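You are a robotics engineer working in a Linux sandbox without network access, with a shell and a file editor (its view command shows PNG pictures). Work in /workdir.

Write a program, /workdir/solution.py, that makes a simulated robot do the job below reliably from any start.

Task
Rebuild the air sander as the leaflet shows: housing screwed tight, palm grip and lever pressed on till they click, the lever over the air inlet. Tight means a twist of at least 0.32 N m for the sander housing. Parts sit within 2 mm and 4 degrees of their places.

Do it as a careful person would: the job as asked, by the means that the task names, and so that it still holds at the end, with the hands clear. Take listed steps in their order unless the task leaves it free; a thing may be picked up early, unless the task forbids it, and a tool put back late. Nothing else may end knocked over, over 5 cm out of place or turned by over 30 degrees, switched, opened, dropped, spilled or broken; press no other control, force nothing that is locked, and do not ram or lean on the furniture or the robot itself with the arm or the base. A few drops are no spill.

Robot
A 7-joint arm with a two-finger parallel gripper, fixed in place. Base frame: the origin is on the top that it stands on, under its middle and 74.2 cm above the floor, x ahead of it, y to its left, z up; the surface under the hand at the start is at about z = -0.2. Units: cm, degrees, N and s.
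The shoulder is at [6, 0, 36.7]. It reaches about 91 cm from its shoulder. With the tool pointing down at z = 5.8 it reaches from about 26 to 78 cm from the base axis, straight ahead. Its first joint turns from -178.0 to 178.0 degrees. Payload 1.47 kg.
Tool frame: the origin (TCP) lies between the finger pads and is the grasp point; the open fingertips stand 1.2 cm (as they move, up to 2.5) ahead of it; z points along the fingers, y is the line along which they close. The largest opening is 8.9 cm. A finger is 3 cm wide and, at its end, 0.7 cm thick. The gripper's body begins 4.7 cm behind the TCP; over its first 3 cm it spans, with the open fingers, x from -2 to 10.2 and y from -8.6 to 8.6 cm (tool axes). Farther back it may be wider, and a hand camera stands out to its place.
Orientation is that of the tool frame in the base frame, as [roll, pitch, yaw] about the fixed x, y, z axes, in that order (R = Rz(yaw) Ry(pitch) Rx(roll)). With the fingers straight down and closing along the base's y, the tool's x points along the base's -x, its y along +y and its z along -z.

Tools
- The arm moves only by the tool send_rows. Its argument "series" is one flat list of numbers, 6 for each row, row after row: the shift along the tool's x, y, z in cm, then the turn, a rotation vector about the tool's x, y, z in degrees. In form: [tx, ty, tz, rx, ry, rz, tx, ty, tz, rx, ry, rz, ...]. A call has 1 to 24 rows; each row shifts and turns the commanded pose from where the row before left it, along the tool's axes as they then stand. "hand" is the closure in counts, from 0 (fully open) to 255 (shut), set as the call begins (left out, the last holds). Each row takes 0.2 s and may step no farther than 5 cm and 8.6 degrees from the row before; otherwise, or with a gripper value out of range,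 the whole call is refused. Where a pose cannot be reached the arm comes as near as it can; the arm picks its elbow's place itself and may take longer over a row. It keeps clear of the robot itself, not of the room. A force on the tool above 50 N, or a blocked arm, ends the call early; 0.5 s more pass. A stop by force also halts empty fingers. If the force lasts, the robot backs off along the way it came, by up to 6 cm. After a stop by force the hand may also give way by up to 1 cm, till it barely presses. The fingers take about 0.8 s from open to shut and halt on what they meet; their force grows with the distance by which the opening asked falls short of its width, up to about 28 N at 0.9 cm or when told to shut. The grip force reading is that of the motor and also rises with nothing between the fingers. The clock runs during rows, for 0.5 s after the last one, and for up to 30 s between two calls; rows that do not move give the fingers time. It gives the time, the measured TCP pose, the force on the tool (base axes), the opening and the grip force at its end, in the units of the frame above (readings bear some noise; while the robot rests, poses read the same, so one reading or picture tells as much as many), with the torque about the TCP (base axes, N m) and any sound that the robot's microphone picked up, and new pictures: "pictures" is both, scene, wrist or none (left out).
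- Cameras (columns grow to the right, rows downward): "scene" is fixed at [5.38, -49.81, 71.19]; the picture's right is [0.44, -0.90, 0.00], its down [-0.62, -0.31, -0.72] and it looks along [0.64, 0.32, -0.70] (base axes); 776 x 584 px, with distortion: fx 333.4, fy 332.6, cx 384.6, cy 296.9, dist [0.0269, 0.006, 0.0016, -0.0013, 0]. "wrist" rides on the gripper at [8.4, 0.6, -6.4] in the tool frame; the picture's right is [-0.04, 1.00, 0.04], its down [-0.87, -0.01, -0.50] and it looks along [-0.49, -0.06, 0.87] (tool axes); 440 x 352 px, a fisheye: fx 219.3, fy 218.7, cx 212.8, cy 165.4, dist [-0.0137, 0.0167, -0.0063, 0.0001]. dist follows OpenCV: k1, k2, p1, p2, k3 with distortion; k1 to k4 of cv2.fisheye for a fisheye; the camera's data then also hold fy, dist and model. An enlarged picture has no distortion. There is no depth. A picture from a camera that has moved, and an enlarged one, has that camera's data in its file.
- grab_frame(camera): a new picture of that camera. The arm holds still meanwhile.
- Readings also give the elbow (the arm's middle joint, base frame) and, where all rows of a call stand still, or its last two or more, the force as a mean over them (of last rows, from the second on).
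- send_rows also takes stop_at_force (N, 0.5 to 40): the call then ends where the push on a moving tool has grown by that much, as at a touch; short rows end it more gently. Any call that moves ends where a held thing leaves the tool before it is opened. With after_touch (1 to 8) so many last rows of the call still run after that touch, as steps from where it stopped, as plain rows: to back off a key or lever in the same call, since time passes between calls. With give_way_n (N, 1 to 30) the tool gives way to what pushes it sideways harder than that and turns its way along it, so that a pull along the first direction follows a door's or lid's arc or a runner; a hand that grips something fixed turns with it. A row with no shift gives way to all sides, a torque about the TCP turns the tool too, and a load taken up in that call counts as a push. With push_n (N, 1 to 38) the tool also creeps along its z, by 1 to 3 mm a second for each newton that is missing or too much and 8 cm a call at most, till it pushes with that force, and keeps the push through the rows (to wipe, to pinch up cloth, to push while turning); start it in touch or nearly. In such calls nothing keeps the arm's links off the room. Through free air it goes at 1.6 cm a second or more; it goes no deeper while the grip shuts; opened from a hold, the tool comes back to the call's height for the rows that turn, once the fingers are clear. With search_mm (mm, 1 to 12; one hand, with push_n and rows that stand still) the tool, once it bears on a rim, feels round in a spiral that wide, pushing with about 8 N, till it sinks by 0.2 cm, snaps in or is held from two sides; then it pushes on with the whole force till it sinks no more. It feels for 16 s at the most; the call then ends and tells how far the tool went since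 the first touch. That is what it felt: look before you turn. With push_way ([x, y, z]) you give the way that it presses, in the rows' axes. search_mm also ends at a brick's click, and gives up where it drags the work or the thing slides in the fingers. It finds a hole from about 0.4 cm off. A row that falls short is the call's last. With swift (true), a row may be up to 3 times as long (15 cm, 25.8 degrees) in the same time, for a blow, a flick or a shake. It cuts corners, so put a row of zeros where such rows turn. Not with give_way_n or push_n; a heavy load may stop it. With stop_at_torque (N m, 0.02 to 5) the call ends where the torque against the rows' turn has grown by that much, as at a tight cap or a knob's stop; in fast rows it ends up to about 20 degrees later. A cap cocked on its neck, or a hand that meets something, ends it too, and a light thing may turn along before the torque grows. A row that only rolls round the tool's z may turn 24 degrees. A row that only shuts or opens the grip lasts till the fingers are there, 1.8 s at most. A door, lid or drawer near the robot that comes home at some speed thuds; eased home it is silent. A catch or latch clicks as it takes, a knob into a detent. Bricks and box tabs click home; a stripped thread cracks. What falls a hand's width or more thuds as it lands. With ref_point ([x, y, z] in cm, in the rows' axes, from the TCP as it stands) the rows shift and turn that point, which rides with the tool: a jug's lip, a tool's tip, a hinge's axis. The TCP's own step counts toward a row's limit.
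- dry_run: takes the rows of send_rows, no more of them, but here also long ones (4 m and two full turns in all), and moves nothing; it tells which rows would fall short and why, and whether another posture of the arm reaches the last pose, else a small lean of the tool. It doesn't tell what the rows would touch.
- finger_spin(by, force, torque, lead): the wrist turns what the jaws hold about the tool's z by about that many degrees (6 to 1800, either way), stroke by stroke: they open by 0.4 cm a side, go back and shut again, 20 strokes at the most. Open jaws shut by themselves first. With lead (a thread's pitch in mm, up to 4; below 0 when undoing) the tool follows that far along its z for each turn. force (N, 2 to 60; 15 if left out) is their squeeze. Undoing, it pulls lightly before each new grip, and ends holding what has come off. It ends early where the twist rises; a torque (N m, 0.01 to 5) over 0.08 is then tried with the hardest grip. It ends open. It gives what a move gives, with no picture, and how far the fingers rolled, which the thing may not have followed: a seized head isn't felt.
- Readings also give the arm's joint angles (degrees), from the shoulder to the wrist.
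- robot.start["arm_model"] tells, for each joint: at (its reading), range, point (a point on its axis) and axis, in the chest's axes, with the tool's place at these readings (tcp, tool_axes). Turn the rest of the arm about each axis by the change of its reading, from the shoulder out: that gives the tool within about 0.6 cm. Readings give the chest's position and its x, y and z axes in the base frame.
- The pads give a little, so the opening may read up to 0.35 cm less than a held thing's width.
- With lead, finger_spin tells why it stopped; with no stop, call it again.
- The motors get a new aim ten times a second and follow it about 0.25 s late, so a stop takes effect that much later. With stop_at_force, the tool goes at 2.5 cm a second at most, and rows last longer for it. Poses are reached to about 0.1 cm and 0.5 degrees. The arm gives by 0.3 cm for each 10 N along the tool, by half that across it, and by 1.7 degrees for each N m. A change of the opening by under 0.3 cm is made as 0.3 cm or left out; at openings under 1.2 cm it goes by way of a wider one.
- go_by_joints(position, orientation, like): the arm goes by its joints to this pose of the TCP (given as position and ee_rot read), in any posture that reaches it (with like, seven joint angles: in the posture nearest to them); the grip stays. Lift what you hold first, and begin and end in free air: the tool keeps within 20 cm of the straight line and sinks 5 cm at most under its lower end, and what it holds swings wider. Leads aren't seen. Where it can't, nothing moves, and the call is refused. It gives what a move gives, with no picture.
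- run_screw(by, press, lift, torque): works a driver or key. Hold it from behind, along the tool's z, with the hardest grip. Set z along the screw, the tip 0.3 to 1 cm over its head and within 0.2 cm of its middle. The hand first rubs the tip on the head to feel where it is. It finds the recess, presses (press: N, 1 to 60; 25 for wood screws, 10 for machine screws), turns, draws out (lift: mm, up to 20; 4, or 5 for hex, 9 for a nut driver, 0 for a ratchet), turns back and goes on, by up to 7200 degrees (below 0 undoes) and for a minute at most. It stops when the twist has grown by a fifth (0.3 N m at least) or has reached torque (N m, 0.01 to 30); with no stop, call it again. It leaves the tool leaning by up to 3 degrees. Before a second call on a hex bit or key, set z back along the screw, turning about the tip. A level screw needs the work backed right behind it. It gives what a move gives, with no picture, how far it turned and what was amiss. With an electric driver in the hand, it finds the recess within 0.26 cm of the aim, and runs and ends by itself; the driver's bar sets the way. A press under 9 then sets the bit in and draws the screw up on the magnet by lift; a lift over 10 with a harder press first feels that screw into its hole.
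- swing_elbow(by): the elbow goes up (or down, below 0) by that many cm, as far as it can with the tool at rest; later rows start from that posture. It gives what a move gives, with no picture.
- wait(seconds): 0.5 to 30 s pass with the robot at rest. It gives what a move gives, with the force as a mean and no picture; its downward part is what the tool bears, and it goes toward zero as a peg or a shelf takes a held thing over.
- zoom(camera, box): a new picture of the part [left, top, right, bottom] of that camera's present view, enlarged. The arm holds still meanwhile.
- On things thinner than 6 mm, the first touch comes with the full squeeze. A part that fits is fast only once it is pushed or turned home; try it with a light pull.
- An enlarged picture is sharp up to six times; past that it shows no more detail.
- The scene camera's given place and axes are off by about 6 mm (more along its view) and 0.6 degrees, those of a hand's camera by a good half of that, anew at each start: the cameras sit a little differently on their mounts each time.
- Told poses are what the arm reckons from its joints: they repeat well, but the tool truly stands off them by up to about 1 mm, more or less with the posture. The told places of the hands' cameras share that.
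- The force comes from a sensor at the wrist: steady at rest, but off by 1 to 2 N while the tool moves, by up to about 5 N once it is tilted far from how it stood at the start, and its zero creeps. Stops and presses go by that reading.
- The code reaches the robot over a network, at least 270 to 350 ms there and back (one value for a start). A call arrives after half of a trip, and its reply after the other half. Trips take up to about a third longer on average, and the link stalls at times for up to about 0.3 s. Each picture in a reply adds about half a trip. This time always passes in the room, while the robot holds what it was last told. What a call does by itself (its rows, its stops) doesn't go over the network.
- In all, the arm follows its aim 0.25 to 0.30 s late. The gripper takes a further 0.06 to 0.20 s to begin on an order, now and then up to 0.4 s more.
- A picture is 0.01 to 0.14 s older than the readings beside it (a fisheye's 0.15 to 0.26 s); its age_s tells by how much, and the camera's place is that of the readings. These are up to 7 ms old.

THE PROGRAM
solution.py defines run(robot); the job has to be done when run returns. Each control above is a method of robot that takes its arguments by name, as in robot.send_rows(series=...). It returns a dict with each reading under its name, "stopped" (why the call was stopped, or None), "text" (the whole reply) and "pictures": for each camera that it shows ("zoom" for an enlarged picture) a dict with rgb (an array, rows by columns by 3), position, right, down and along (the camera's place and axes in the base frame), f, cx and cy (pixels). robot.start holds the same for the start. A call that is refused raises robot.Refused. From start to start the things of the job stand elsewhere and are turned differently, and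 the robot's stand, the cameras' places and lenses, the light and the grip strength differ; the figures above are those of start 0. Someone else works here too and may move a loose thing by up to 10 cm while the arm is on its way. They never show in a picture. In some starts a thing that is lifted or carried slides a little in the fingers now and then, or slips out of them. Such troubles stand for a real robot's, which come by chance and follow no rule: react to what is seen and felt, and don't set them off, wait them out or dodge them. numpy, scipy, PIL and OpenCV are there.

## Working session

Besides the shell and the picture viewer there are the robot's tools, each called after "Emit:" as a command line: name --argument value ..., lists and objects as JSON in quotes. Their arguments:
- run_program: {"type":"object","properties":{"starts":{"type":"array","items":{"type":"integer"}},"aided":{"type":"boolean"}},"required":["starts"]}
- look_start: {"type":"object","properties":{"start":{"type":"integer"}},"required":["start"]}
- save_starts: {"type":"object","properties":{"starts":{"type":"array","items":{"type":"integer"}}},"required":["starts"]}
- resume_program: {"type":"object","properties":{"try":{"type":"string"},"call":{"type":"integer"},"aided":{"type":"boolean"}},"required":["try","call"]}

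Start 0 reads:
time_s: 0.0
position: [46.25, -0.12, 28.94]
ee_rot: [-180.0, 0.0, -180.0]
ft_force: [0.0, 0.0, 0.0]
torque: [0.0, 0.0, 0.0]
width: 8.88
finger_force: 0.1
joint angles: [75.0, -30.7, -68.2, 132.6, -31.9, 63.7, -154.6]
elbow: [7.29, -14.11, 62.91]
chest position: [0.01, 0.01, 36.7]
chest axes: [[1.0, 0.0005, 0.0], [-0.0005, 1.0, 0.0], [0.0, 0.0, 1.0]]
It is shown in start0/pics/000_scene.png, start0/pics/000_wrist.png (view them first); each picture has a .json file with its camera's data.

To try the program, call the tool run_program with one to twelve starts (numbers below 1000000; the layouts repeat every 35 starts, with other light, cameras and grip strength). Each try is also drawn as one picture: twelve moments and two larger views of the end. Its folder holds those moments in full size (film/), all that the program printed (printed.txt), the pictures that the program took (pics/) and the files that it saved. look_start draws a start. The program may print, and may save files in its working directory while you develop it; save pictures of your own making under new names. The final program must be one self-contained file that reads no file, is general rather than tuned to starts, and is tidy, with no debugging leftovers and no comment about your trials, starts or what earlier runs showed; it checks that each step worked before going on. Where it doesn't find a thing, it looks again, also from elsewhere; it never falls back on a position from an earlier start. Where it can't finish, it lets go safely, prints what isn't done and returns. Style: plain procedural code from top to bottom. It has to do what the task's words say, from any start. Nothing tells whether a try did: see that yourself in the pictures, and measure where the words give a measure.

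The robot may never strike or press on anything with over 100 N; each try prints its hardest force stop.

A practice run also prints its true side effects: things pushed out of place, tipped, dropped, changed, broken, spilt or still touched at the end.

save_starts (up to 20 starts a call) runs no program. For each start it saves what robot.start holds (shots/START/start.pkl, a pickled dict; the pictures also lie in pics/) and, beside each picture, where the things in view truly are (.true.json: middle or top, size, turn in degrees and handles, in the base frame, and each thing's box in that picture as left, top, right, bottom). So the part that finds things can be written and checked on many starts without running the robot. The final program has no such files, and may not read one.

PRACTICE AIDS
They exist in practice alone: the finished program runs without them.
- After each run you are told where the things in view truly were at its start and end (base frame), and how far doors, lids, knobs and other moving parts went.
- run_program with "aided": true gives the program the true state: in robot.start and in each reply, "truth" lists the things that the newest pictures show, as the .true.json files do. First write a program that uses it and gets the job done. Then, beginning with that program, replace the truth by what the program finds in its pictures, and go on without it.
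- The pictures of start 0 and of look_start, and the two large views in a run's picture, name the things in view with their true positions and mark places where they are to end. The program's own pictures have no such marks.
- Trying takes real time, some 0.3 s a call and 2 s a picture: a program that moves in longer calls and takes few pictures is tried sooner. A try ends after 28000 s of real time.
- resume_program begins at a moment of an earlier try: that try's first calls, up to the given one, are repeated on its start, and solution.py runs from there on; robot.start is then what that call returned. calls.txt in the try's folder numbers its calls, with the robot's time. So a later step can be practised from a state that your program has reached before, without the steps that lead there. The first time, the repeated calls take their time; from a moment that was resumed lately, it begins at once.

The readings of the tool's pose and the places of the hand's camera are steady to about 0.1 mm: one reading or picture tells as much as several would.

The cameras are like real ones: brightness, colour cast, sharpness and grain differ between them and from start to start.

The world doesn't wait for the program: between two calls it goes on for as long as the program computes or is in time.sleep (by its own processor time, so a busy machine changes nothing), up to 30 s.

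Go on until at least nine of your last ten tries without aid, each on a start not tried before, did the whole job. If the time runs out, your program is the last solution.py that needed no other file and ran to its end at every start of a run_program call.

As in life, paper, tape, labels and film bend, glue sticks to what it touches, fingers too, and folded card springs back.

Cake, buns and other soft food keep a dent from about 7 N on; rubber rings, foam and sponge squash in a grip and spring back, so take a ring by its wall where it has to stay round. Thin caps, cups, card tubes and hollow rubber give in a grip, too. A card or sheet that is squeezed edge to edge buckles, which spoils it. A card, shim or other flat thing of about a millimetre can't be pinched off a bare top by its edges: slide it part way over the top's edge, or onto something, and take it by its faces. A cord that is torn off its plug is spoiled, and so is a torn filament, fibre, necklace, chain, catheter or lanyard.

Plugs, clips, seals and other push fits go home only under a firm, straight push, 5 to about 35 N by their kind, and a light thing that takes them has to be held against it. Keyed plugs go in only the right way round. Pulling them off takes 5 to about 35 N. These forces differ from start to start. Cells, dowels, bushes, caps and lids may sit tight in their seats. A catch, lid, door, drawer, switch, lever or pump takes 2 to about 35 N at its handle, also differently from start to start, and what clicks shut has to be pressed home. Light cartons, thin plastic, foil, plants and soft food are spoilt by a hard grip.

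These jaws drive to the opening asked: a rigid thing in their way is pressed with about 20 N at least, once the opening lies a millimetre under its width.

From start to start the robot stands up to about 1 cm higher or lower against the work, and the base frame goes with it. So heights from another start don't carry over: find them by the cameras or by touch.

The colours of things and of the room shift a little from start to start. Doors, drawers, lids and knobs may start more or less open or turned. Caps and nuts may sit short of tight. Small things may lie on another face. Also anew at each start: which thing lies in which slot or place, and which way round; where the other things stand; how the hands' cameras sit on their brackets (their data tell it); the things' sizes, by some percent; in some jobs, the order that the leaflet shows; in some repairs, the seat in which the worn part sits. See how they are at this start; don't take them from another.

```bash
cd /workdir; ls -laR . | head -50; cat start0/pics/*.json; nproc; free -g; python3 -c "import cv2,scipy,numpy,sys;print(cv2.__version__,scipy.__version__,numpy.__version__,sys.version)"
```

```text
.:
total 16
drwxr-xr-x  4 agent agent 4096 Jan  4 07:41 .
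drwxr-xr-x 22 root  root  4096 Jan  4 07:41 ..
drwxr-xr-x  2 agent agent 4096 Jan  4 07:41 pics
drwxr-xr-x  3 agent agent 4096 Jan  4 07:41 start0

./pics:
total 8
drwxr-xr-x 2 agent agent 4096 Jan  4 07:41 .
drwxr-xr-x 4 agent agent 4096 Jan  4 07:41 ..

./start0:
total 12
drwxr-xr-x 3 agent agent 4096 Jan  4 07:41 .
drwxr-xr-x 4 agent agent 4096 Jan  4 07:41 ..
drwxr-xr-x 2 agent agent 4096 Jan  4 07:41 pics

./start0/pics:
total 876
drwxr-xr-x 2 agent agent   4096 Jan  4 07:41 .
drwxr-xr-x 3 agent agent   4096 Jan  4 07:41 ..
-rw-r--r-- 1 agent agent    270 Jan  1  1970 000_scene.json
-rw-r--r-- 1 agent agent 648744 Jan  1  1970 000_scene.png
-rw-r--r-- 1 agent agent    270 Jan  1  1970 000_wrist.json
-rw-r--r-- 1 agent agent 226918 Jan  1  1970 000_wrist.png
{"position": [5.38, -49.81, 71.19], "right": [0.4437, -0.8962, 0.0], "down": [-0.623, -0.3084, -0.7189], "along": [0.6442, 0.319, -0.6951], "f": 333.4, "cx": 384.6, "cy": 296.9, "fy": 332.6, "dist": [0.0269, 0.006, 0.0016, -0.0013, 0], "model": "radial", "age_s": 0.095}{"position": [37.9, 0.56, 35.33], "right": [0.0382, 0.9983, -0.0438], "down": [0.8678, -0.0114, 0.4968], "along": [0.4954, -0.057, -0.8668], "f": 219.3, "cx": 212.8, "cy": 165.4, "fy": 218.7, "dist": [-0.0137, 0.0167, -0.0063, 0.0001], "model": "fisheye", "age_s": 0.19}2
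               total        used        free      shared  buff/cache   available
Mem:               3           0           3           0           0           3
Swap:              0           0           0
4.12.0 1.16.1 2.3.5 3.13.15 (main, Aug  5 2026, 12:25:43) [GCC 15.3.0]
```

View /workdir/start0/pics/000_scene.png

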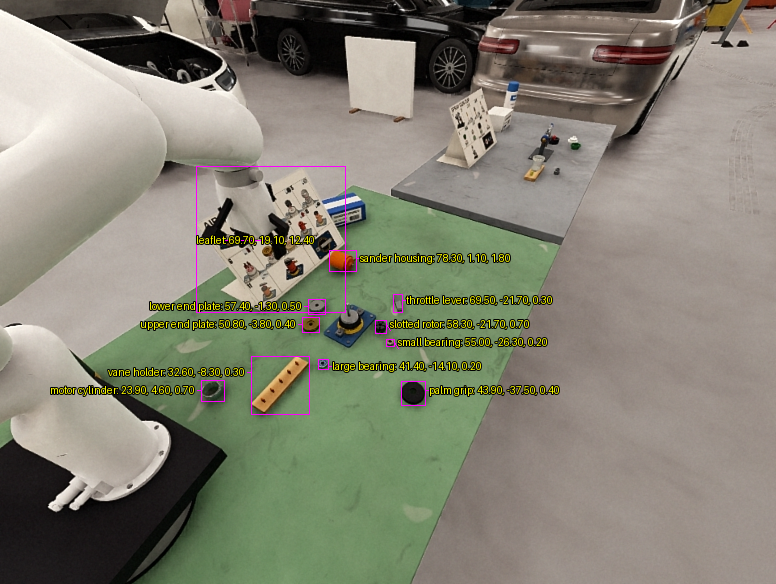

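View /workdir/start0/pics/000_wrist.png

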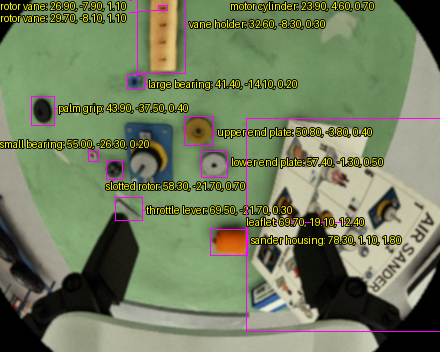

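Emit:
save_starts --starts '[0,1,2,3,4,5,6,7,8,9,10,11,12,13,14,15,16,17,18,19]'

```text
shots/0: start.pkl, pics/000_scene.true.json, pics/000_wrist.true.json
shots/1: start.pkl, pics/000_scene.true.json, pics/000_wrist.true.json
shots/2: start.pkl, pics/000_scene.true.json, pics/000_wrist.true.json
shots/3: start.pkl, pics/000_scene.true.json, pics/000_wrist.true.json
shots/4: start.pkl, pics/000_scene.true.json, pics/000_wrist.true.json
shots/5: start.pkl, pics/000_scene.true.json, pics/000_wrist.true.json
shots/6: start.pkl, pics/000_scene.true.json, pics/000_wrist.true.json
shots/7: start.pkl, pics/000_scene.true.json, pics/000_wrist.true.json
shots/8: start.pkl, pics/000_scene.true.json, pics/000_wrist.true.json
shots/9: start.pkl, pics/000_scene.true.json, pics/000_wrist.true.json
shots/10: start.pkl, pics/000_scene.true.json, pics/000_wrist.true.json
shots/11: start.pkl, pics/000_scene.true.json, pics/000_wrist.true.json
shots/12: start.pkl, pics/000_scene.true.json, pics/000_wrist.true.json
shots/13: start.pkl, pics/000_scene.true.json, pics/000_wrist.true.json
shots/14: start.pkl, pics/000_scene.true.json, pics/000_wrist.true.json
shots/15: start.pkl, pics/000_scene.true.json, pics/000_wrist.true.json
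shots/16: start.pkl, pics/000_scene.true.json, pics/000_wrist.true.json
shots/17: start.pkl, pics/000_scene.true.json, pics/000_wrist.true.json
shots/18: start.pkl, pics/000_scene.true.json, pics/000_wrist.true.json
shots/19: start.pkl, pics/000_scene.true.json, pics/000_wrist.true.json
```

```bash
cd /workdir; ls shots/0 shots/0/pics; cat shots/0/pics/000_scene.true.json; echo; cat shots/0/pics/000_wrist.true.json; python3 -c "
import pickle
d=pickle.load(open('shots/0/start.pkl','rb'))
for k,v in d.items():
    if k=='pictures':
        for c,p in v.items(): print(c,{a:(b if a!='rgb' else b.shape) for a,b in p.items()})
    else: print(k,v)
"
```

```text
shots/0:
pics
start.pkl

shots/0/pics:
000_scene.json
000_scene.png
000_scene.true.json
000_wrist.json
000_wrist.png
000_wrist.true.json
{"time_s": 0.0, "things": [{"name": "large bearing", "centre": [41.4, -14.1, 0.2], "size": [2.5, 2.5, 0.9], "yaw": 55.0, "tilt": 0, "foot_top_z": [-0.2, 0.6], "box": [318, 359, 328, 369]}, {"name": "lower end plate", "centre": [57.4, -1.3, 0.5], "size": [4.7, 4.7, 1.5], "yaw": 33.0, "tilt": 0, "foot_top_z": [-0.2, 1.3], "box": [308, 299, 325, 314]}, {"name": "slotted rotor", "centre": [58.3, -21.7, 0.7], "size": [3.1, 3.1, 1.9], "yaw": -159.0, "tilt": 0, "foot_top_z": [-0.2, 1.6], "box": [375, 320, 386, 333]}, {"name": "motor cylinder", "centre": [23.9, 4.6, 0.7], "size": [4.3, 4.3, 1.9], "yaw": 123.0, "tilt": 0, "foot_top_z": [-0.2, 1.7], "box": [201, 380, 224, 401]}, {"name": "rotor vane", "centre": [26.9, -7.9, 1.1], "size": [0.8, 0.3, 1.8], "yaw": 93.0, "tilt": 0, "foot_top_z": [0.1, 2.0]}, {"name": "rotor vane", "centre": [29.7, -8.1, 1.1], "size": [0.8, 0.3, 1.8], "yaw": -94.0, "tilt": 0, "foot_top_z": [0.1, 2.0]}, {"name": "upper end plate", "centre": [50.8, -3.8, 0.4], "size":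 [4.7, 4.7, 1.2], "yaw": 165.0, "tilt": 0, "foot_top_z": [-0.2, 1.0], "box": [302, 317, 319, 332]}, {"name": "small bearing", "centre": [55.0, -26.3, 0.2], "size": [2.1, 2.1, 0.9], "yaw": 3.0, "tilt": 0, "foot_top_z": [-0.2, 0.6], "box": [386, 339, 394, 346]}, {"name": "sander housing", "centre": [78.3, 1.1, 1.8], "size": [8.8, 5.5, 7.7], "yaw": -5.0, "tilt": 90, "foot_top_z": [-2.4, 6.1], "box": [329, 250, 356, 271]}, {"name": "palm grip", "centre": [43.9, -37.5, 0.4], "size": [5.5, 5.5, 1.2], "yaw": -58.0, "tilt": 0, "foot_top_z": [-0.2, 1.0], "box": [401, 381, 425, 405]}, {"name": "throttle lever", "centre": [69.5, -21.7, 0.3], "size": [7.2, 1.5, 1.0], "yaw": 37.0, "tilt": 0, "foot_top_z": [-0.2, 0.8], "box": [393, 294, 402, 312]}, {"name": "vane holder", "centre": [32.6, -8.3, 0.3], "size": [15.1, 4.2, 1.0], "yaw": -4.0, "tilt": 0, "foot_top_z": [-0.2, 0.8], "box": [251, 356, 309, 414]}, {"name": "leaflet", "centre": [69.7, 19.1, 12.4], "size": [39.9, 18.3, 25.2], "yaw": -6.0, "tilt": 0, "foot_top_z": [-0.2, 25.0], "box": [196, 166, 345, 312]}]}
{"time_s": 0.0, "things": [{"name": "large bearing", "centre": [41.4, -14.1, 0.2], "size": [2.5, 2.5, 0.9], "yaw": 55.0, "tilt": 0, "foot_top_z": [-0.2, 0.6], "box": [127, 74, 144, 89]}, {"name": "lower end plate", "centre": [57.4, -1.3, 0.5], "size": [4.7, 4.7, 1.5], "yaw": 33.0, "tilt": 0, "foot_top_z": [-0.2, 1.3], "box": [201, 151, 227, 177]}, {"name": "slotted rotor", "centre": [58.3, -21.7, 0.7], "size": [3.1, 3.1, 1.9], "yaw": -159.0, "tilt": 0, "foot_top_z": [-0.2, 1.6], "box": [106, 160, 122, 179]}, {"name": "motor cylinder", "centre": [23.9, 4.6, 0.7], "size": [4.3, 4.3, 1.9], "yaw": 123.0, "tilt": 0, "foot_top_z": [-0.2, 1.7], "box": [230, -44, 265, -15]}, {"name": "rotor vane", "centre": [26.9, -7.9, 1.1], "size":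 [0.8, 0.3, 1.8], "yaw": 93.0, "tilt": 0, "foot_top_z": [0.1, 2.0], "box": [159, -12, 167, -6]}, {"name": "rotor vane", "centre": [29.7, -8.1, 1.1], "size": [0.8, 0.3, 1.8], "yaw": -94.0, "tilt": 0, "foot_top_z": [0.1, 2.0], "box": [158, 5, 167, 10]}, {"name": "upper end plate", "centre": [50.8, -3.8, 0.4], "size": [4.7, 4.7, 1.2], "yaw": 165.0, "tilt": 0, "foot_top_z": [-0.2, 1.0], "box": [184, 116, 213, 145]}, {"name": "small bearing", "centre": [55.0, -26.3, 0.2], "size": [2.1, 2.1, 0.9], "yaw": 3.0, "tilt": 0, "foot_top_z": [-0.2, 0.6], "box": [88, 150, 98, 161]}, {"name": "sander housing", "centre": [78.3, 1.1, 1.8], "size": [8.8, 5.5, 7.7], "yaw": -5.0, "tilt": 90, "foot_top_z": [-2.4, 6.1], "box": [210, 229, 247, 255]}, {"name": "palm grip", "centre": [43.9, -37.5, 0.4], "size": [5.5, 5.5, 1.2], "yaw": -58.0, "tilt": 0, "foot_top_z": [-0.2, 1.0], "box": [31, 96, 54, 125]}, {"name": "throttle lever", "centre": [69.5, -21.7, 0.3], "size": [7.2, 1.5, 1.0], "yaw": 37.0, "tilt": 0, "foot_top_z": [-0.2, 0.8], "box": [115, 197, 142, 220]}, {"name": "vane holder", "centre": [32.6, -8.3, 0.3], "size": [15.1, 4.2, 1.0], "yaw": -4.0, "tilt": 0, "foot_top_z": [-0.2, 0.8], "box": [137, -21, 185, 73]}, {"name": "leaflet", "centre": [69.7, 19.1, 12.4], "size": [39.9, 18.3, 25.2], "yaw": -6.0, "tilt": 0, "foot_top_z": [-0.2, 25.0], "box": [246, 118, 447, 331]}]}stopped None
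text time_s: 0.0
position: [46.25, -0.12, 28.94]
ee_rot: [-180.0, 0.0, -180.0]
ft_force: [0.0, 0.0, 0.0]
torque: [0.0, 0.0, 0.0]
width: 8.88
finger_force: 0.1
joint angles: [75.0, -30.7, -68.2, 132.6, -31.9, 63.7, -154.6]
elbow: [7.29, -14.11, 62.91]
chest position: [0.01, 0.01, 36.7]
chest axes: [[1.0, 0.0005, 0.0], [-0.0005, 1.0, 0.0], [0.0, 0.0, 1.0]]
time_s 0.0
position [46.25, -0.12, 28.94]
ee_rot [-180.0, 0.0, -180.0]
ft_force [0.0, 0.0, 0.0]
torque [0.0, 0.0, 0.0]
width 8.88
finger_force 0.1
joint angles [75.0, -30.7, -68.2, 132.6, -31.9, 63.7, -154.6]
elbow [7.29, -14.11, 62.91]
chest position [0.01, 0.01, 36.7]
chest axes [[1.0, 0.0005, 0.0], [-0.0005, 1.0, 0.0], [0.0, 0.0, 1.0]]
scene {'position': array([  5.38, -49.81,  71.19]), 'right': array([ 0.4437, -0.8962,  0.    ]), 'down': array([-0.623 , -0.3084, -0.7189]), 'along': array([ 0.6442,  0.319 , -0.6951]), 'f': 333.4, 'cx': 384.6, 'cy': 296.9, 'fy': 332.6, 'dist': array([ 0.0269,  0.006 ,  0.0016, -0.0013,  0.    ]), 'model': 'radial', 'age_s': 0.095, 'rgb': (584, 776, 3)}
wrist {'position': array([37.9 ,  0.56, 35.33]), 'right': array([ 0.0382,  0.9983, -0.0438]), 'down': array([ 0.8678, -0.0114,  0.4968]), 'along': array([ 0.4954, -0.057 , -0.8668]), 'f': 219.3, 'cx': 212.8, 'cy': 165.4, 'fy': 218.7, 'dist': array([-0.0137,  0.0167, -0.0063,  0.0001]), 'model': 'fisheye', 'age_s': 0.19, 'rgb': (352, 440, 3)}
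arm_model {'at': [74.98, -30.74, -68.21, 132.65, -31.89, 63.75, -154.61], 'range': [[-175.0, 175.0], [-116.0, 118.0], [-175.0, 175.0], [-3.0, 181.0], [-175.0, 175.0], [-95.0, 178.0], [-175.0, 175.0]], 'point': [[6.0, 0.0, 0.0], [6.0, 0.0, 0.0], [2.12, -14.46, 25.19], [7.26, -14.11, 26.18], [39.4, -3.42, 16.92], [39.4, -3.42, 16.92], [46.26, -0.16, 7.21]], 'axis': [[0.0, 0.0, 1.0], [-0.9658, 0.2592, 0.0], [-0.1325, -0.4937, 0.8595], [-0.1517, 0.867, 0.4746], [0.8103, 0.3841, -0.4427], [-0.4278, 0.9039, 0.0011], [-0.0008, 0.0008, -1.0]], 'slides': [False, False, False, False, False, False, False], 'tcp': [46.25, -0.15, -7.77], 'tool_axes': [[-1.0, 0.001, 0.0008], [0.001, 1.0, 0.0008], [-0.0008, 0.0008, -1.0]]}
```

Emit:
save_starts --starts '[20,21,22,23,24,25,26,27,28,29,30,31,32,33,34]'

```text
shots/20: start.pkl, pics/000_scene.true.json, pics/000_wrist.true.json
shots/21: start.pkl, pics/000_scene.true.json, pics/000_wrist.true.json
shots/22: start.pkl, pics/000_scene.true.json, pics/000_wrist.true.json
shots/23: start.pkl, pics/000_scene.true.json, pics/000_wrist.true.json
shots/24: start.pkl, pics/000_scene.true.json, pics/000_wrist.true.json
shots/25: start.pkl, pics/000_scene.true.json, pics/000_wrist.true.json
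shots/26: start.pkl, pics/000_scene.true.json, pics/000_wrist.true.json
shots/27: start.pkl, pics/000_scene.true.json, pics/000_wrist.true.json
shots/28: start.pkl, pics/000_scene.true.json, pics/000_wrist.true.json
shots/29: start.pkl, pics/000_scene.true.json, pics/000_wrist.true.json
shots/30: start.pkl, pics/000_scene.true.json, pics/000_wrist.true.json
shots/31: start.pkl, pics/000_scene.true.json, pics/000_wrist.true.json
shots/32: start.pkl, pics/000_scene.true.json, pics/000_wrist.true.json
shots/33: start.pkl, pics/000_scene.true.json, pics/000_wrist.true.json
shots/34: start.pkl, pics/000_scene.true.json, pics/000_wrist.true.json
```

```bash
cd /workdir; mkdir -p v; python3 -c "
import pickle, numpy as np, cv2
ims=[];ws=[]
for s in range(35):
    d=pickle.load(open(f'shots/{s}/start.pkl','rb'))
    im=d['pictures']['scene']['rgb'][:,:,::-1].copy()
    print(s,im.shape,d['position'],d['pictures']['scene']['position'],d['pictures']['scene']['along'],d['pictures']['scene']['f'],d['pictures']['wrist']['position'],d['pictures']['wrist']['f'],d['pictures']['wrist']['rgb'].shape, d['joint angles'])
    im=cv2.resize(im[130:490,130:610],(480,360))
    cv2.putText(im,str(s),(5,25),0,0.9,(0,0,255),2)
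    ims.append(im)
    w=d['pictures']['wrist']['rgb'][:,:,::-1].copy()
    cv2.putText(w,str(s),(5,25),0,0.9,(0,0,255),2)
    ws.append(w)
ims.append(ims[0]*0); ws.append(ws[0]*0)
for k in range(3):
    cv2.imwrite(f'v/sc{k}.png',np.vstack([np.hstack(ims[k*12+i*4:k*12+i*4+4]) for i in range(3)]))
    cv2.imwrite(f'v/wr{k}.png',np.vstack([np.hstack(ws[k*12+i*4:k*12+i*4+4]) for i in range(3)]))
"
```

```text
0 (584, 776, 3) [46.25, -0.12, 28.94] [  5.38 -49.81  71.19] [ 0.6442  0.319  -0.6951] 333.4 [37.9   0.56 35.33] 219.3 (352, 440, 3) [75.0, -30.7, -68.2, 132.6, -31.9, 63.7, -154.6]
1 (584, 776, 3) [32.2, -29.5, 35.81] [ 22.12 -49.64  54.62] [ 0.213   0.6183 -0.7565] 340.0 [ 22.95 -29.87  42.14] 223.3 (352, 440, 3) [-54.3, -15.7, 5.4, 127.9, 1.6, 67.6, 130.3]
2 (584, 776, 3) [20.5, -43.81, 30.71] [39.91 49.45 55.7 ] [-0.1538 -0.9409 -0.3019] 367.9 [ 11.21 -43.59  37.49] 221.8 (352, 440, 3) [-72.8, -0.4, 1.2, 120.8, 0.0, 59.6, 108.3]
3 (584, 776, 3) [45.58, 8.02, 31.6] [ 5.27 49.56 54.96] [ 0.458  -0.7638 -0.4549] 310.1 [36.47  8.49 38.3 ] 214.2 (352, 440, 3) [90.1, -37.4, -67.2, 129.0, -36.2, 71.5, -138.9]
4 (584, 776, 3) [47.16, 25.04, 30.83] [ 5.33 50.07 71.26] [ 0.5642  0.1062 -0.8188] 297.5 [38.14 24.56 37.31] 204.0 (352, 440, 3) [15.0, 3.5, 16.6, 116.2, -1.2, 60.5, -147.8]
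5 (584, 776, 3) [40.64, 34.62, 35.87] [ 5.37 64.96 70.79] [ 0.6367 -0.0694 -0.768 ] 299.7 [31.66 35.1  42.84] 224.6 (352, 440, 3) [39.2, 2.7, 5.9, 108.5, -0.3, 68.8, -134.8]
6 (584, 776, 3) [21.7, 38.87, 35.26] [ 5.3  64.67 54.8 ] [ 0.5115 -0.5746 -0.6389] 392.0 [12.41 38.7  42.01] 216.6 (352, 440, 3) [61.9, -10.5, 5.7, 123.9, 1.1, 66.6, -112.9]
7 (584, 776, 3) [40.44, 33.69, 37.52] [22.19 64.88 71.31] [ 0.3279 -0.2088 -0.9214] 359.8 [32.   33.57 43.98] 202.1 (352, 440, 3) [38.6, 0.8, 5.7, 108.0, -0.1, 71.2, -135.5]
8 (584, 776, 3) [11.77, 45.54, 28.7] [22.16 64.96 71.23] [ 0.26   -0.0771 -0.9625] 319.4 [ 3.1  45.61 35.21] 224.7 (352, 440, 3) [77.2, 0.5, 5.5, 123.2, 0.0, 56.3, -97.2]
9 (584, 776, 3) [46.58, 26.14, 29.48] [ 40.2  -64.69  71.14] [ 0.3337  0.5205 -0.7859] 326.0 [37.96 25.98 35.86] 218.5 (352, 440, 3) [13.4, 4.6, 19.8, 117.3, -1.8, 58.4, -145.9]
10 (584, 776, 3) [38.39, 7.58, 37.58] [ 5.2  64.61 55.36] [ 0.3543 -0.6772 -0.6448] 318.4 [29.84  8.   43.97] 217.3 (352, 440, 3) [69.3, -41.9, -42.6, 134.0, -27.3, 80.6, -140.3]
11 (584, 776, 3) [40.99, 34.23, 33.87] [22.3  49.77 54.72] [ 0.4986 -0.3859 -0.7762] 343.3 [32.47 34.81 40.31] 232.6 (352, 440, 3) [37.3, 3.4, 7.3, 111.1, -0.5, 65.6, -135.2]
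12 (584, 776, 3) [39.2, 7.52, 36.81] [ 5.06 64.59 70.51] [ 0.1028 -0.7069 -0.6998] 328.2 [30.68  7.17 43.27] 206.0 (352, 440, 3) [70.7, -41.0, -44.9, 133.9, -28.1, 79.1, -140.5]
13 (584, 776, 3) [43.0, 31.61, 32.25] [22.19 64.89 70.79] [ 0.337  -0.1947 -0.9211] 403.9 [34.29 31.94 38.99] 225.3 (352, 440, 3) [33.7, 3.6, 7.0, 113.4, -0.5, 63.1, -139.1]
14 (584, 776, 3) [33.04, 32.9, 28.43] [ 22.06 -49.49  55.28] [ 0.1103  0.8662 -0.4874] 351.2 [24.71 32.48 34.74] 219.3 (352, 440, 3) [43.4, -5.5, 7.0, 130.4, 0.8, 55.0, -130.1]
15 (584, 776, 3) [46.01, 19.51, 31.76] [22.23 64.65 55.37] [ 0.3883 -0.5985 -0.7007] 376.4 [36.78 19.03 38.68] 219.4 (352, 440, 3) [23.4, -4.0, 2.5, 123.0, 0.2, 60.9, -154.1]
16 (584, 776, 3) [43.03, 5.93, 30.88] [22.17 64.66 70.54] [ 0.2861 -0.5797 -0.7629] 352.1 [34.55  5.95 37.22] 210.8 (352, 440, 3) [82.5, -42.3, -62.1, 134.9, -38.6, 72.5, -138.6]
17 (584, 776, 3) [45.1, 7.05, 28.23] [ 5.32 49.73 55.36] [ 0.5461 -0.4678 -0.695 ] 360.8 [36.54  6.91 35.03] 206.1 (352, 440, 3) [78.1, -25.0, -63.3, 135.0, -25.9, 59.5, -149.0]
18 (584, 776, 3) [38.34, 25.98, 36.85] [22.23 64.81 70.71] [ 0.3895 -0.3246 -0.8619] 356.2 [29.99 25.68 43.26] 229.4 (352, 440, 3) [39.4, -11.9, -0.6, 122.8, -0.2, 69.1, -141.1]
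19 (584, 776, 3) [41.68, 33.39, 33.11] [22.26 49.73 55.12] [ 0.4302 -0.4675 -0.7723] 382.5 [33.04 33.22 39.51] 217.3 (352, 440, 3) [36.0, 3.5, 7.3, 112.3, -0.5, 64.2, -136.5]
20 (584, 776, 3) [45.96, -5.61, 32.2] [40.06 64.6  54.71] [ 0.1046 -0.6874 -0.7187] 308.9 [37.16 -6.05 38.78] 206.9 (352, 440, 3) [-95.4, -52.0, 68.1, 126.8, 47.6, 82.3, 133.1]
21 (584, 776, 3) [45.69, 7.63, 28.24] [  5.25 -49.57  55.27] [ 0.4258  0.7319 -0.532 ] 327.0 [36.86  7.71 35.2 ] 224.0 (352, 440, 3) [88.3, -31.7, -70.4, 132.9, -33.8, 63.3, -142.2]
22 (584, 776, 3) [22.84, 31.96, 31.82] [22.11 64.67 55.21] [ 0.1802 -0.5687 -0.8026] 353.3 [14.16 32.56 38.47] 213.9 (352, 440, 3) [54.5, -20.5, 7.1, 138.8, 2.8, 61.6, -120.1]
23 (584, 776, 3) [27.32, 23.35, 30.07] [22.12 64.71 70.92] [ 0.208  -0.4911 -0.8459] 324.3 [18.95 22.9  36.49] 216.6 (352, 440, 3) [40.6, -29.2, 6.5, 148.5, 3.6, 60.6, -135.5]
24 (584, 776, 3) [45.03, -10.8, 31.92] [ 5.33 64.72 70.59] [ 0.571  -0.4687 -0.674 ] 390.2 [ 35.96 -10.88  38.34] 208.6 (352, 440, 3) [-104.1, -53.6, 68.6, 126.7, 49.0, 83.1, 124.6]
25 (584, 776, 3) [45.32, -9.42, 36.71] [  5.48 -49.75  54.84] [ 0.8173  0.4253 -0.3887] 339.3 [36.42 -9.29 43.44] 197.9 (352, 440, 3) [-99.0, -47.5, 63.7, 121.6, 41.5, 85.7, 130.9]
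26 (584, 776, 3) [44.02, -29.15, 27.68] [22.22 49.57 70.85] [ 0.3645 -0.7232 -0.5866] 414.4 [ 35.26 -28.75  34.07] 221.9 (352, 440, 3) [-23.8, 4.9, -14.0, 119.9, 1.4, 55.2, 141.5]
27 (584, 776, 3) [26.09, 41.58, 32.21] [39.86 49.79 55.09] [-0.2402 -0.356  -0.9031] 291.7 [17.13 41.53 38.58] 218.9 (352, 440, 3) [58.4, -1.1, 5.7, 119.1, 0.1, 62.0, -115.9]
28 (584, 776, 3) [39.51, 35.97, 36.34] [22.27 49.8  54.72] [ 0.4714 -0.3334 -0.8165] 285.7 [30.19 36.48 43.2 ] 206.1 (352, 440, 3) [41.8, 2.9, 5.3, 107.6, -0.3, 69.5, -132.7]
29 (584, 776, 3) [42.67, -2.63, 36.8] [39.88 64.6  54.82] [-0.2102 -0.6845 -0.6981] 333.4 [33.86 -2.94 43.58] 204.4 (352, 440, 3) [76.6, -53.5, -57.2, 127.7, -42.7, 88.9, -145.1]
30 (584, 776, 3) [26.03, -26.08, 30.39] [  5.13 -49.73  55.28] [ 0.2195  0.4638 -0.8583] 277.7 [ 17.14 -26.    37.36] 210.8 (352, 440, 3) [-58.9, -26.5, 6.0, 146.0, 3.0, 60.5, 124.8]
31 (584, 776, 3) [45.97, 5.28, 27.41] [ 5.38 49.77 55.16] [ 0.6359 -0.3855 -0.6686] 327.9 [36.94  5.05 33.87] 212.2 (352, 440, 3) [85.7, -31.9, -71.7, 133.7, -34.6, 62.2, -145.2]
32 (584, 776, 3) [46.0, -5.82, 34.65] [39.83 64.67 71.29] [-0.2934 -0.5622 -0.7732] 299.4 [36.8  -5.24 41.21] 223.4 (352, 440, 3) [-96.1, -52.0, 65.5, 124.0, 46.0, 85.7, 133.1]
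33 (584, 776, 3) [41.56, 15.03, 35.06] [39.88 49.8  71.21] [-0.2152 -0.3418 -0.9148] 313.0 [32.4  15.75 42.  ] 199.5 (352, 440, 3) [72.0, -23.9, -43.0, 129.8, -17.2, 69.1, -142.0]
34 (584, 776, 3) [34.4, -29.07, 33.61] [ 22.16 -49.68  55.22] [ 0.2688  0.5533 -0.7885] 283.9 [ 25.33 -29.01  40.21] 217.6 (352, 440, 3) [-49.4, -12.3, 3.5, 128.5, 0.8, 63.8, 133.6]
```

View /workdir/v/sc0.png

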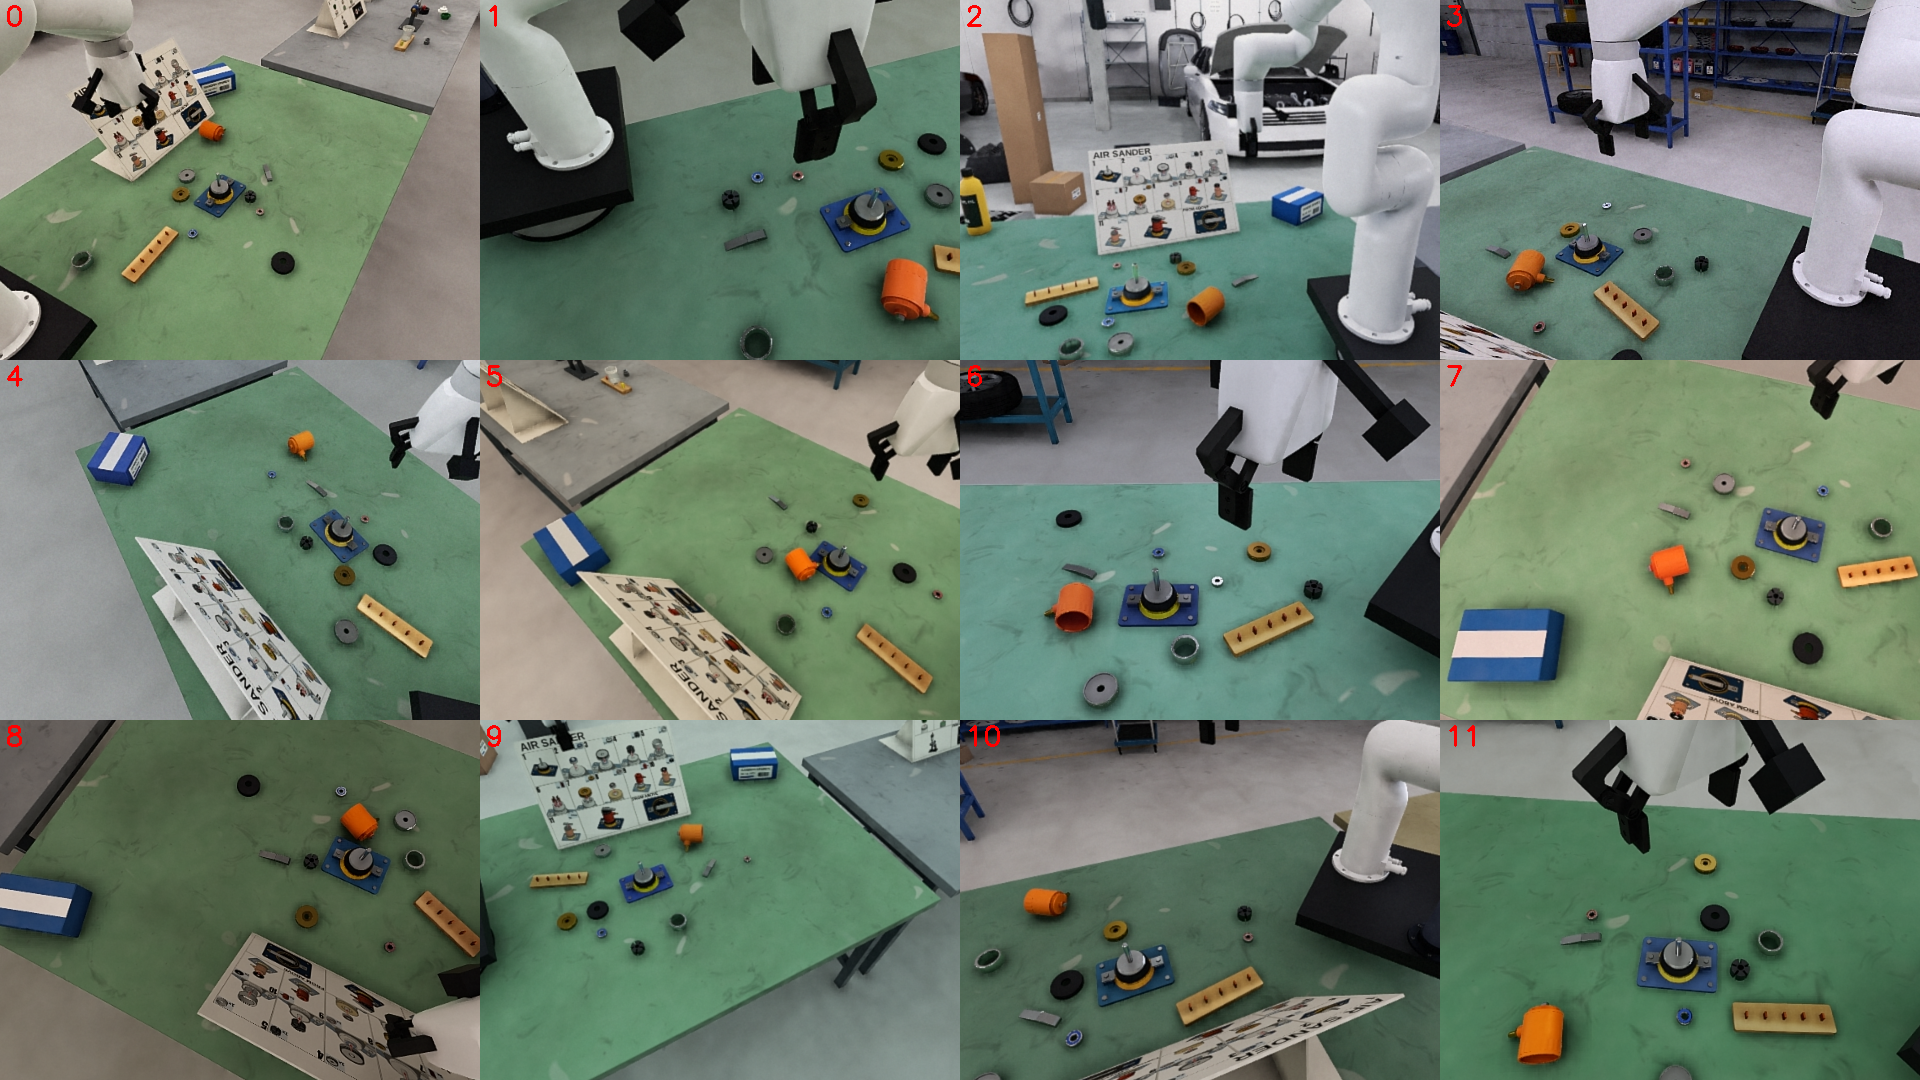

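View /workdir/v/wr0.png

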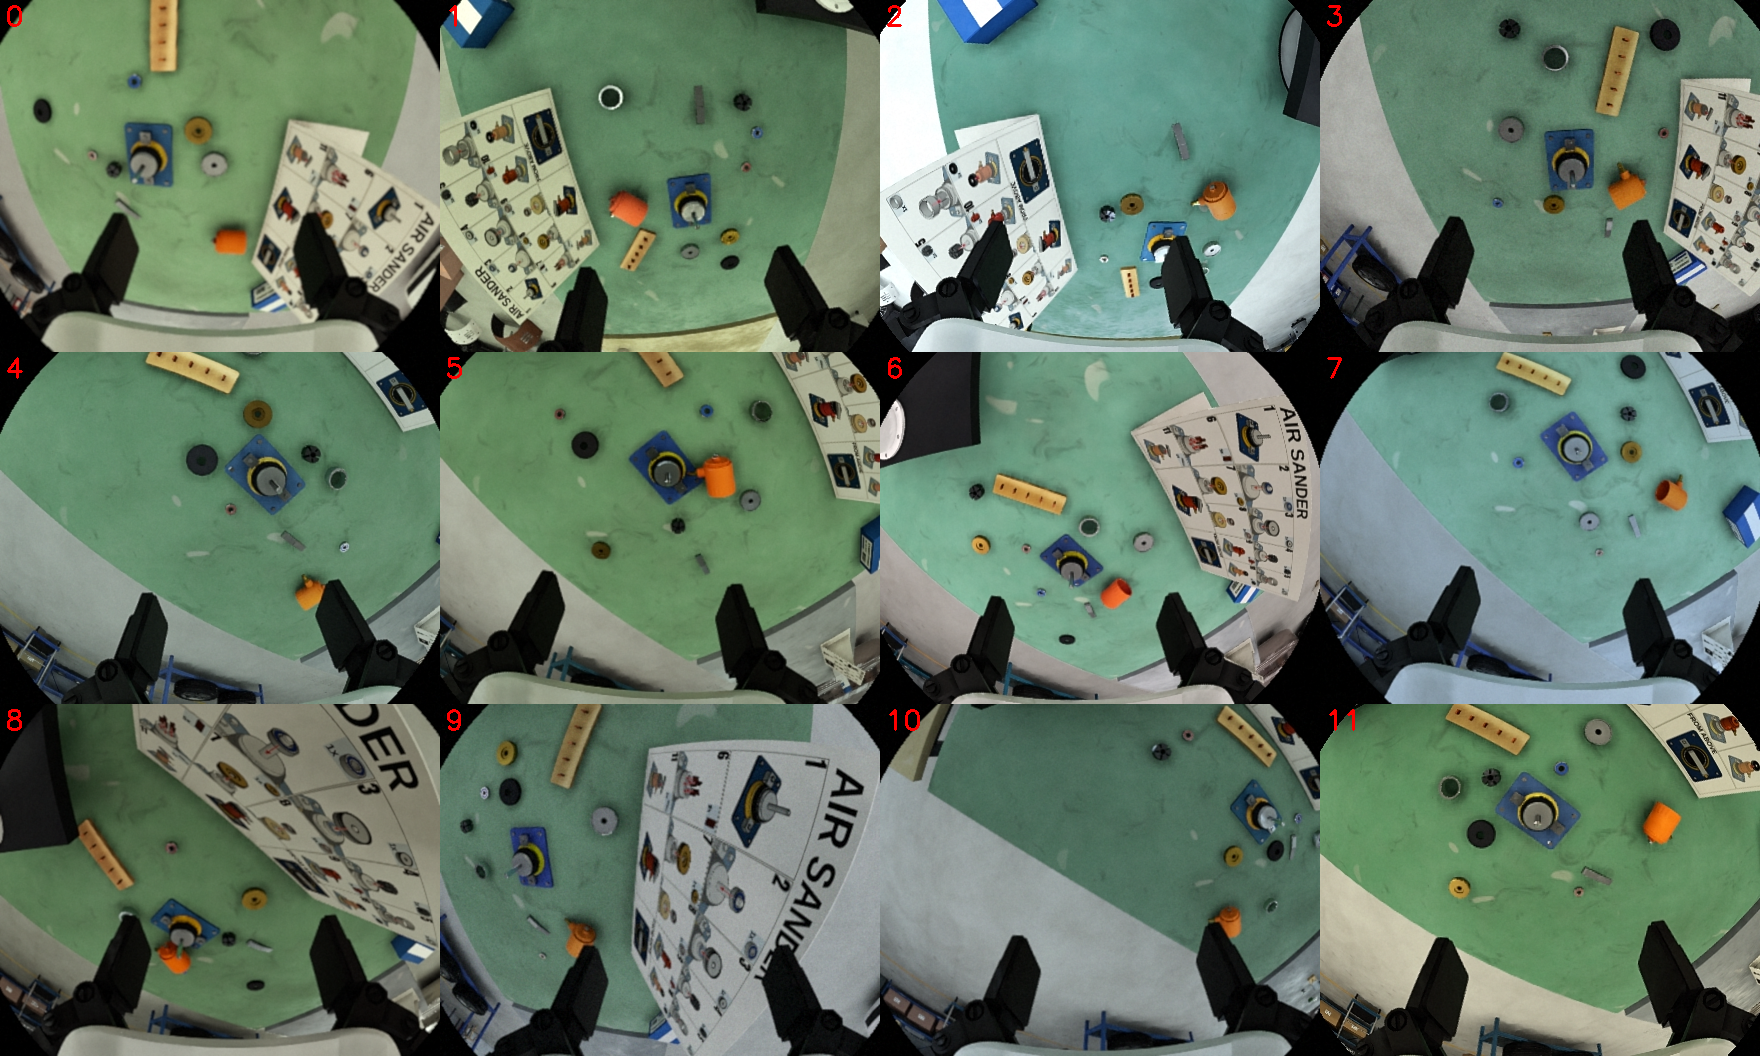

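```bash
cd /workdir; python3 -c "
import json, numpy as np, collections
T=collections.defaultdict(list)
for s in range(35):
    seen={}
    for c in ('scene','wrist'):
        for t in json.load(open(f'shots/{s}/pics/000_{c}.true.json'))['things']:
            seen[(t['name'],tuple(t['centre']))]=t
    for (n,c),t in seen.items(): T[n].append((s,t))
for n,l in T.items():
    C=np.array([t['centre'] for s,t in l]); S=np.array([t['size'] for s,t in l]); r=np.hypot(C[:,0],C[:,1])
    print(n,len(l),'r',r.min().round(1),r.max().round(1),'x',C[:,0].min(),C[:,0].max(),'y',C[:,1].min(),C[:,1].max(),'size',S.min(0),S.max(0),'tilts',sorted(set(t['tilt'] for s,t in l)), set(k for s,t in l for k in t))
for n in ['sander housing','leaflet']:
    for s,t in T[n]: print(s,n,t['centre'],t['size'],t['yaw'],t['tilt'],t['foot_top_z'])
"
```

```text
large bearing 35 r 35.3 83.9 x 15.5 69.4 y -45.9 57.3 size [2.4 2.4 0.8] [2.7 2.7 0.9] tilts [0] {'yaw', 'box', 'size', 'tilt', 'name', 'foot_top_z', 'centre'}
lower end plate 35 r 28.3 82.3 x 13.2 67.7 y -65.7 69.2 size [4.6 4.6 1.5] [5.1 5.1 1.6] tilts [0] {'yaw', 'box', 'size', 'tilt', 'name', 'foot_top_z', 'centre'}
slotted rotor 35 r 25.7 85.3 x 9.0 75.1 y -45.5 64.0 size [3.1 3.1 1.8] [3.4 3.4 2. ] tilts [0] {'yaw', 'box', 'size', 'tilt', 'name', 'foot_top_z', 'centre'}
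motor cylinder 35 r 24.3 86.2 x 3.3 66.4 y -38.0 58.2 size [4.2 4.2 1.9] [4.6 4.6 2. ] tilts [0] {'yaw', 'box', 'size', 'tilt', 'name', 'foot_top_z', 'centre'}
rotor vane 109 r 20.8 82.6 x 8.3 71.2 y -54.7 56.0 size [0.8 0.3 1.8] [0.9 0.3 2. ] tilts [0] {'yaw', 'box', 'size', 'tilt', 'name', 'foot_top_z', 'centre'}
upper end plate 35 r 28.7 85.3 x 24.2 69.5 y -35.9 67.6 size [4.6 4.6 1.2] [5.1 5.1 1.3] tilts [0] {'yaw', 'box', 'size', 'tilt', 'name', 'foot_top_z', 'centre'}
small bearing 35 r 30.1 87.4 x 12.9 87.1 y -44.0 51.6 size [2.  2.  0.8] [2.2 2.2 0.9] tilts [0] {'yaw', 'box', 'size', 'tilt', 'name', 'foot_top_z', 'centre'}
sander housing 35 r 20.7 88.8 x 1.4 82.1 y -39.9 69.2 size [8.6 5.4 7.6] [9.5 5.9 8.3] tilts [90, 92] {'yaw', 'box', 'size', 'tilt', 'name', 'foot_top_z', 'centre'}
palm grip 35 r 23.0 85.8 x 17.1 79.7 y -37.5 54.7 size [5.4 5.4 1.2] [5.9 5.9 1.3] tilts [0] {'yaw', 'box', 'size', 'tilt', 'name', 'foot_top_z', 'centre'}
throttle lever 35 r 23.2 82.9 x -7.1 78.3 y -28.9 58.6 size [7.1 1.5 1. ] [7.8 1.6 1.1] tilts [0] {'yaw', 'box', 'size', 'tilt', 'name', 'foot_top_z', 'centre'}
vane holder 25 r 29.0 77.4 x 14.2 75.9 y -53.0 50.5 size [14.9  4.1  1. ] [16.3  4.5  1.1] tilts [0] {'yaw', 'box', 'size', 'tilt', 'name', 'foot_top_z', 'centre'}
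leaflet 14 r 54.5 76.8 x 9.7 75.3 y -60.4 69.1 size [38.8 17.8 24.5] [44.4 20.4 28.1] tilts [0] {'yaw', 'box', 'size', 'tilt', 'name', 'foot_top_z', 'centre'}
supply box 2 r 53.9 64.1 x -1.5 46.3 y -64.1 -27.6 size [15.1 10.3  7.2] [15.2 11.3  7.6] tilts [0] {'yaw', 'box', 'size', 'tilt', 'name', 'foot_top_z', 'centre'}
tool oil bottle 1 r 34.9 34.9 x -21.7 -21.7 y 27.3 27.3 size [ 6.5  6.4 22.6] [ 6.5  6.4 22.6] tilts [0] {'yaw', 'size', 'tilt', 'name', 'foot_top_z', 'centre'}
0 sander housing [78.3, 1.1, 1.8] [8.8, 5.5, 7.7] -5.0 90 [-2.4, 6.1]
1 sander housing [50.7, -39.9, 1.3] [9.2, 5.8, 8.1] -42.0 90 [-3.1, 5.8]
2 sander housing [35.1, -19.1, 2.1] [9.1, 5.7, 8.0] -47.0 90 [-2.3, 6.6]
3 sander housing [62.0, 23.6, 1.5] [9.2, 5.8, 8.1] -144.0 90 [-3.0, 6.0]
4 sander housing [76.6, 44.9, 2.0] [9.1, 5.7, 8.0] -141.0 90 [-2.4, 6.4]
5 sander housing [43.0, 45.5, 1.6] [8.8, 5.5, 7.7] -70.0 90 [-2.3, 5.6]
6 sander housing [54.2, 48.5, 1.4] [9.1, 5.7, 8.0] 51.0 90 [-3.0, 5.9]
7 sander housing [43.2, 62.7, 2.1] [8.9, 5.5, 7.8] 163.0 90 [-2.2, 6.4]
8 sander housing [48.2, 29.6, 2.1] [9.2, 5.8, 8.1] -72.0 90 [-2.4, 6.6]
9 sander housing [68.0, 2.8, 1.8] [8.8, 5.5, 7.7] -124.0 90 [-2.4, 6.1]
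10 sander housing [68.4, 37.4, 2.1] [9.5, 5.9, 8.3] -70.0 90 [-2.5, 6.6]
11 sander housing [45.8, 56.9, 1.4] [8.6, 5.4, 7.6] 60.0 90 [-2.8, 5.6]
12 sander housing [47.8, 11.6, 1.2] [8.9, 5.6, 7.8] -80.0 90 [-3.2, 5.5]
13 sander housing [31.0, 65.2, 1.6] [8.6, 5.4, 7.6] -161.0 90 [-2.6, 5.8]
14 sander housing [41.2, 23.9, 1.8] [8.7, 5.4, 7.6] -142.0 90 [-2.4, 6.1]
15 sander housing [40.8, 52.8, 2.0] [8.7, 5.4, 7.6] 129.0 90 [-2.2, 6.2]
16 sander housing [40.3, 25.7, 1.3] [9.1, 5.7, 8.0] 82.0 92 [-3.3, 5.9]
17 sander housing [20.3, 11.0, 2.0] [8.9, 5.5, 7.8] -127.0 90 [-2.3, 6.3]
18 sander housing [49.8, 61.6, 1.5] [9.5, 5.9, 8.3] 42.0 90 [-3.1, 6.1]
19 sander housing [51.8, 45.1, 1.9] [9.3, 5.8, 8.2] 63.0 90 [-2.7, 6.4]
20 sander housing [41.7, 46.2, 1.4] [9.0, 5.6, 7.9] -90.0 90 [-3.0, 5.8]
21 sander housing [59.3, 9.2, 1.9] [9.4, 5.9, 8.2] -72.0 90 [-2.7, 6.4]
22 sander housing [43.0, 69.2, 1.9] [8.9, 5.6, 7.8] -92.0 90 [-2.4, 6.3]
23 sander housing [65.2, 5.7, 1.7] [8.8, 5.5, 7.7] 118.0 90 [-2.6, 5.9]
24 sander housing [41.7, 36.8, 1.2] [8.8, 5.5, 7.7] -3.0 90 [-3.0, 5.5]
25 sander housing [82.1, 12.9, 1.3] [8.8, 5.5, 7.7] -34.0 90 [-3.0, 5.6]
26 sander housing [20.7, 1.4, 1.5] [9.0, 5.6, 7.9] -56.0 90 [-2.9, 5.8]
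27 sander housing [39.5, 34.8, 1.9] [8.8, 5.5, 7.8] -177.0 90 [-2.4, 6.2]
28 sander housing [59.2, 41.0, 1.5] [9.0, 5.6, 7.9] 73.0 90 [-2.9, 5.8]
29 sander housing [29.9, 49.8, 1.5] [9.2, 5.7, 8.1] 5.0 90 [-3.0, 6.0]
30 sander housing [1.4, -34.3, 2.0] [8.7, 5.4, 7.6] 152.0 90 [-2.2, 6.2]
31 sander housing [21.2, 3.9, 1.8] [8.8, 5.5, 7.7] 179.0 90 [-2.5, 6.0]
32 sander housing [28.7, 35.4, 2.0] [9.3, 5.8, 8.1] -124.0 90 [-2.5, 6.5]
33 sander housing [64.0, 46.8, 2.0] [9.2, 5.7, 8.0] -86.0 90 [-2.4, 6.5]
34 sander housing [26.6, -34.0, 1.9] [8.9, 5.6, 7.8] -81.0 90 [-2.4, 6.3]
0 leaflet [69.7, 19.1, 12.4] [39.9, 18.3, 25.2] -6.0 0 [-0.2, 25.0]
1 leaflet [43.1, -58.4, 11.9] [40.2, 18.4, 25.4] -178.0 0 [-0.8, 24.6]
2 leaflet [43.5, -60.4, 13.4] [42.6, 19.5, 26.9] -169.0 0 [0.0, 26.9]
6 leaflet [25.1, 69.1, 12.9] [43.2, 19.8, 27.3] 36.0 0 [-0.7, 26.6]
8 leaflet [9.7, 53.6, 13.4] [42.8, 19.6, 27.1] 47.0 0 [-0.1, 27.0]
9 leaflet [55.2, 27.5, 13.2] [42.6, 19.5, 26.9] -9.0 0 [-0.2, 26.7]
11 leaflet [17.7, 58.9, 12.6] [42.0, 19.3, 26.5] 43.0 0 [-0.6, 25.9]
17 leaflet [66.5, 5.6, 13.1] [41.8, 19.2, 26.4] -126.0 0 [-0.1, 26.3]
19 leaflet [19.3, 56.8, 12.5] [40.8, 18.7, 25.8] 32.0 0 [-0.3, 25.4]
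21 leaflet [69.9, -8.6, 12.8] [41.4, 19.0, 26.2] -136.0 0 [-0.3, 25.8]
22 leaflet [10.4, 64.7, 13.9] [44.4, 20.4, 28.1] 48.0 0 [-0.2, 27.9]
26 leaflet [42.7, -41.8, 11.9] [39.8, 18.2, 25.1] -172.0 0 [-0.7, 24.5]
28 leaflet [39.0, 63.8, 13.2] [44.0, 20.2, 27.8] 2.0 0 [-0.7, 27.1]
31 leaflet [75.3, -15.0, 12.0] [38.8, 17.8, 24.5] -153.0 0 [-0.3, 24.2]
```

Emit:
look_start --start 2

```text
time_s: 0.0
position: [20.5, -43.81, 30.71]
ee_rot: [-180.0, 0.0, -180.0]
ft_force: [0.0, 0.0, 0.0]
torque: [0.0, 0.0, 0.0]
width: 8.88
finger_force: 0.0
joint angles: [-72.8, -0.4, 1.2, 120.8, 0.0, 59.6, 108.3]
elbow: [7.61, -4.79, 66.0]
chest position: [-0.01, -0.0, 36.69]
chest axes: [[1.0, 0.0, 0.0], [0.0, 1.0, 0.0], [0.0, 0.0, 1.0]]
pictures: runs/003_start2/pics/000_scene.png, runs/003_start2/pics/000_wrist.png
```

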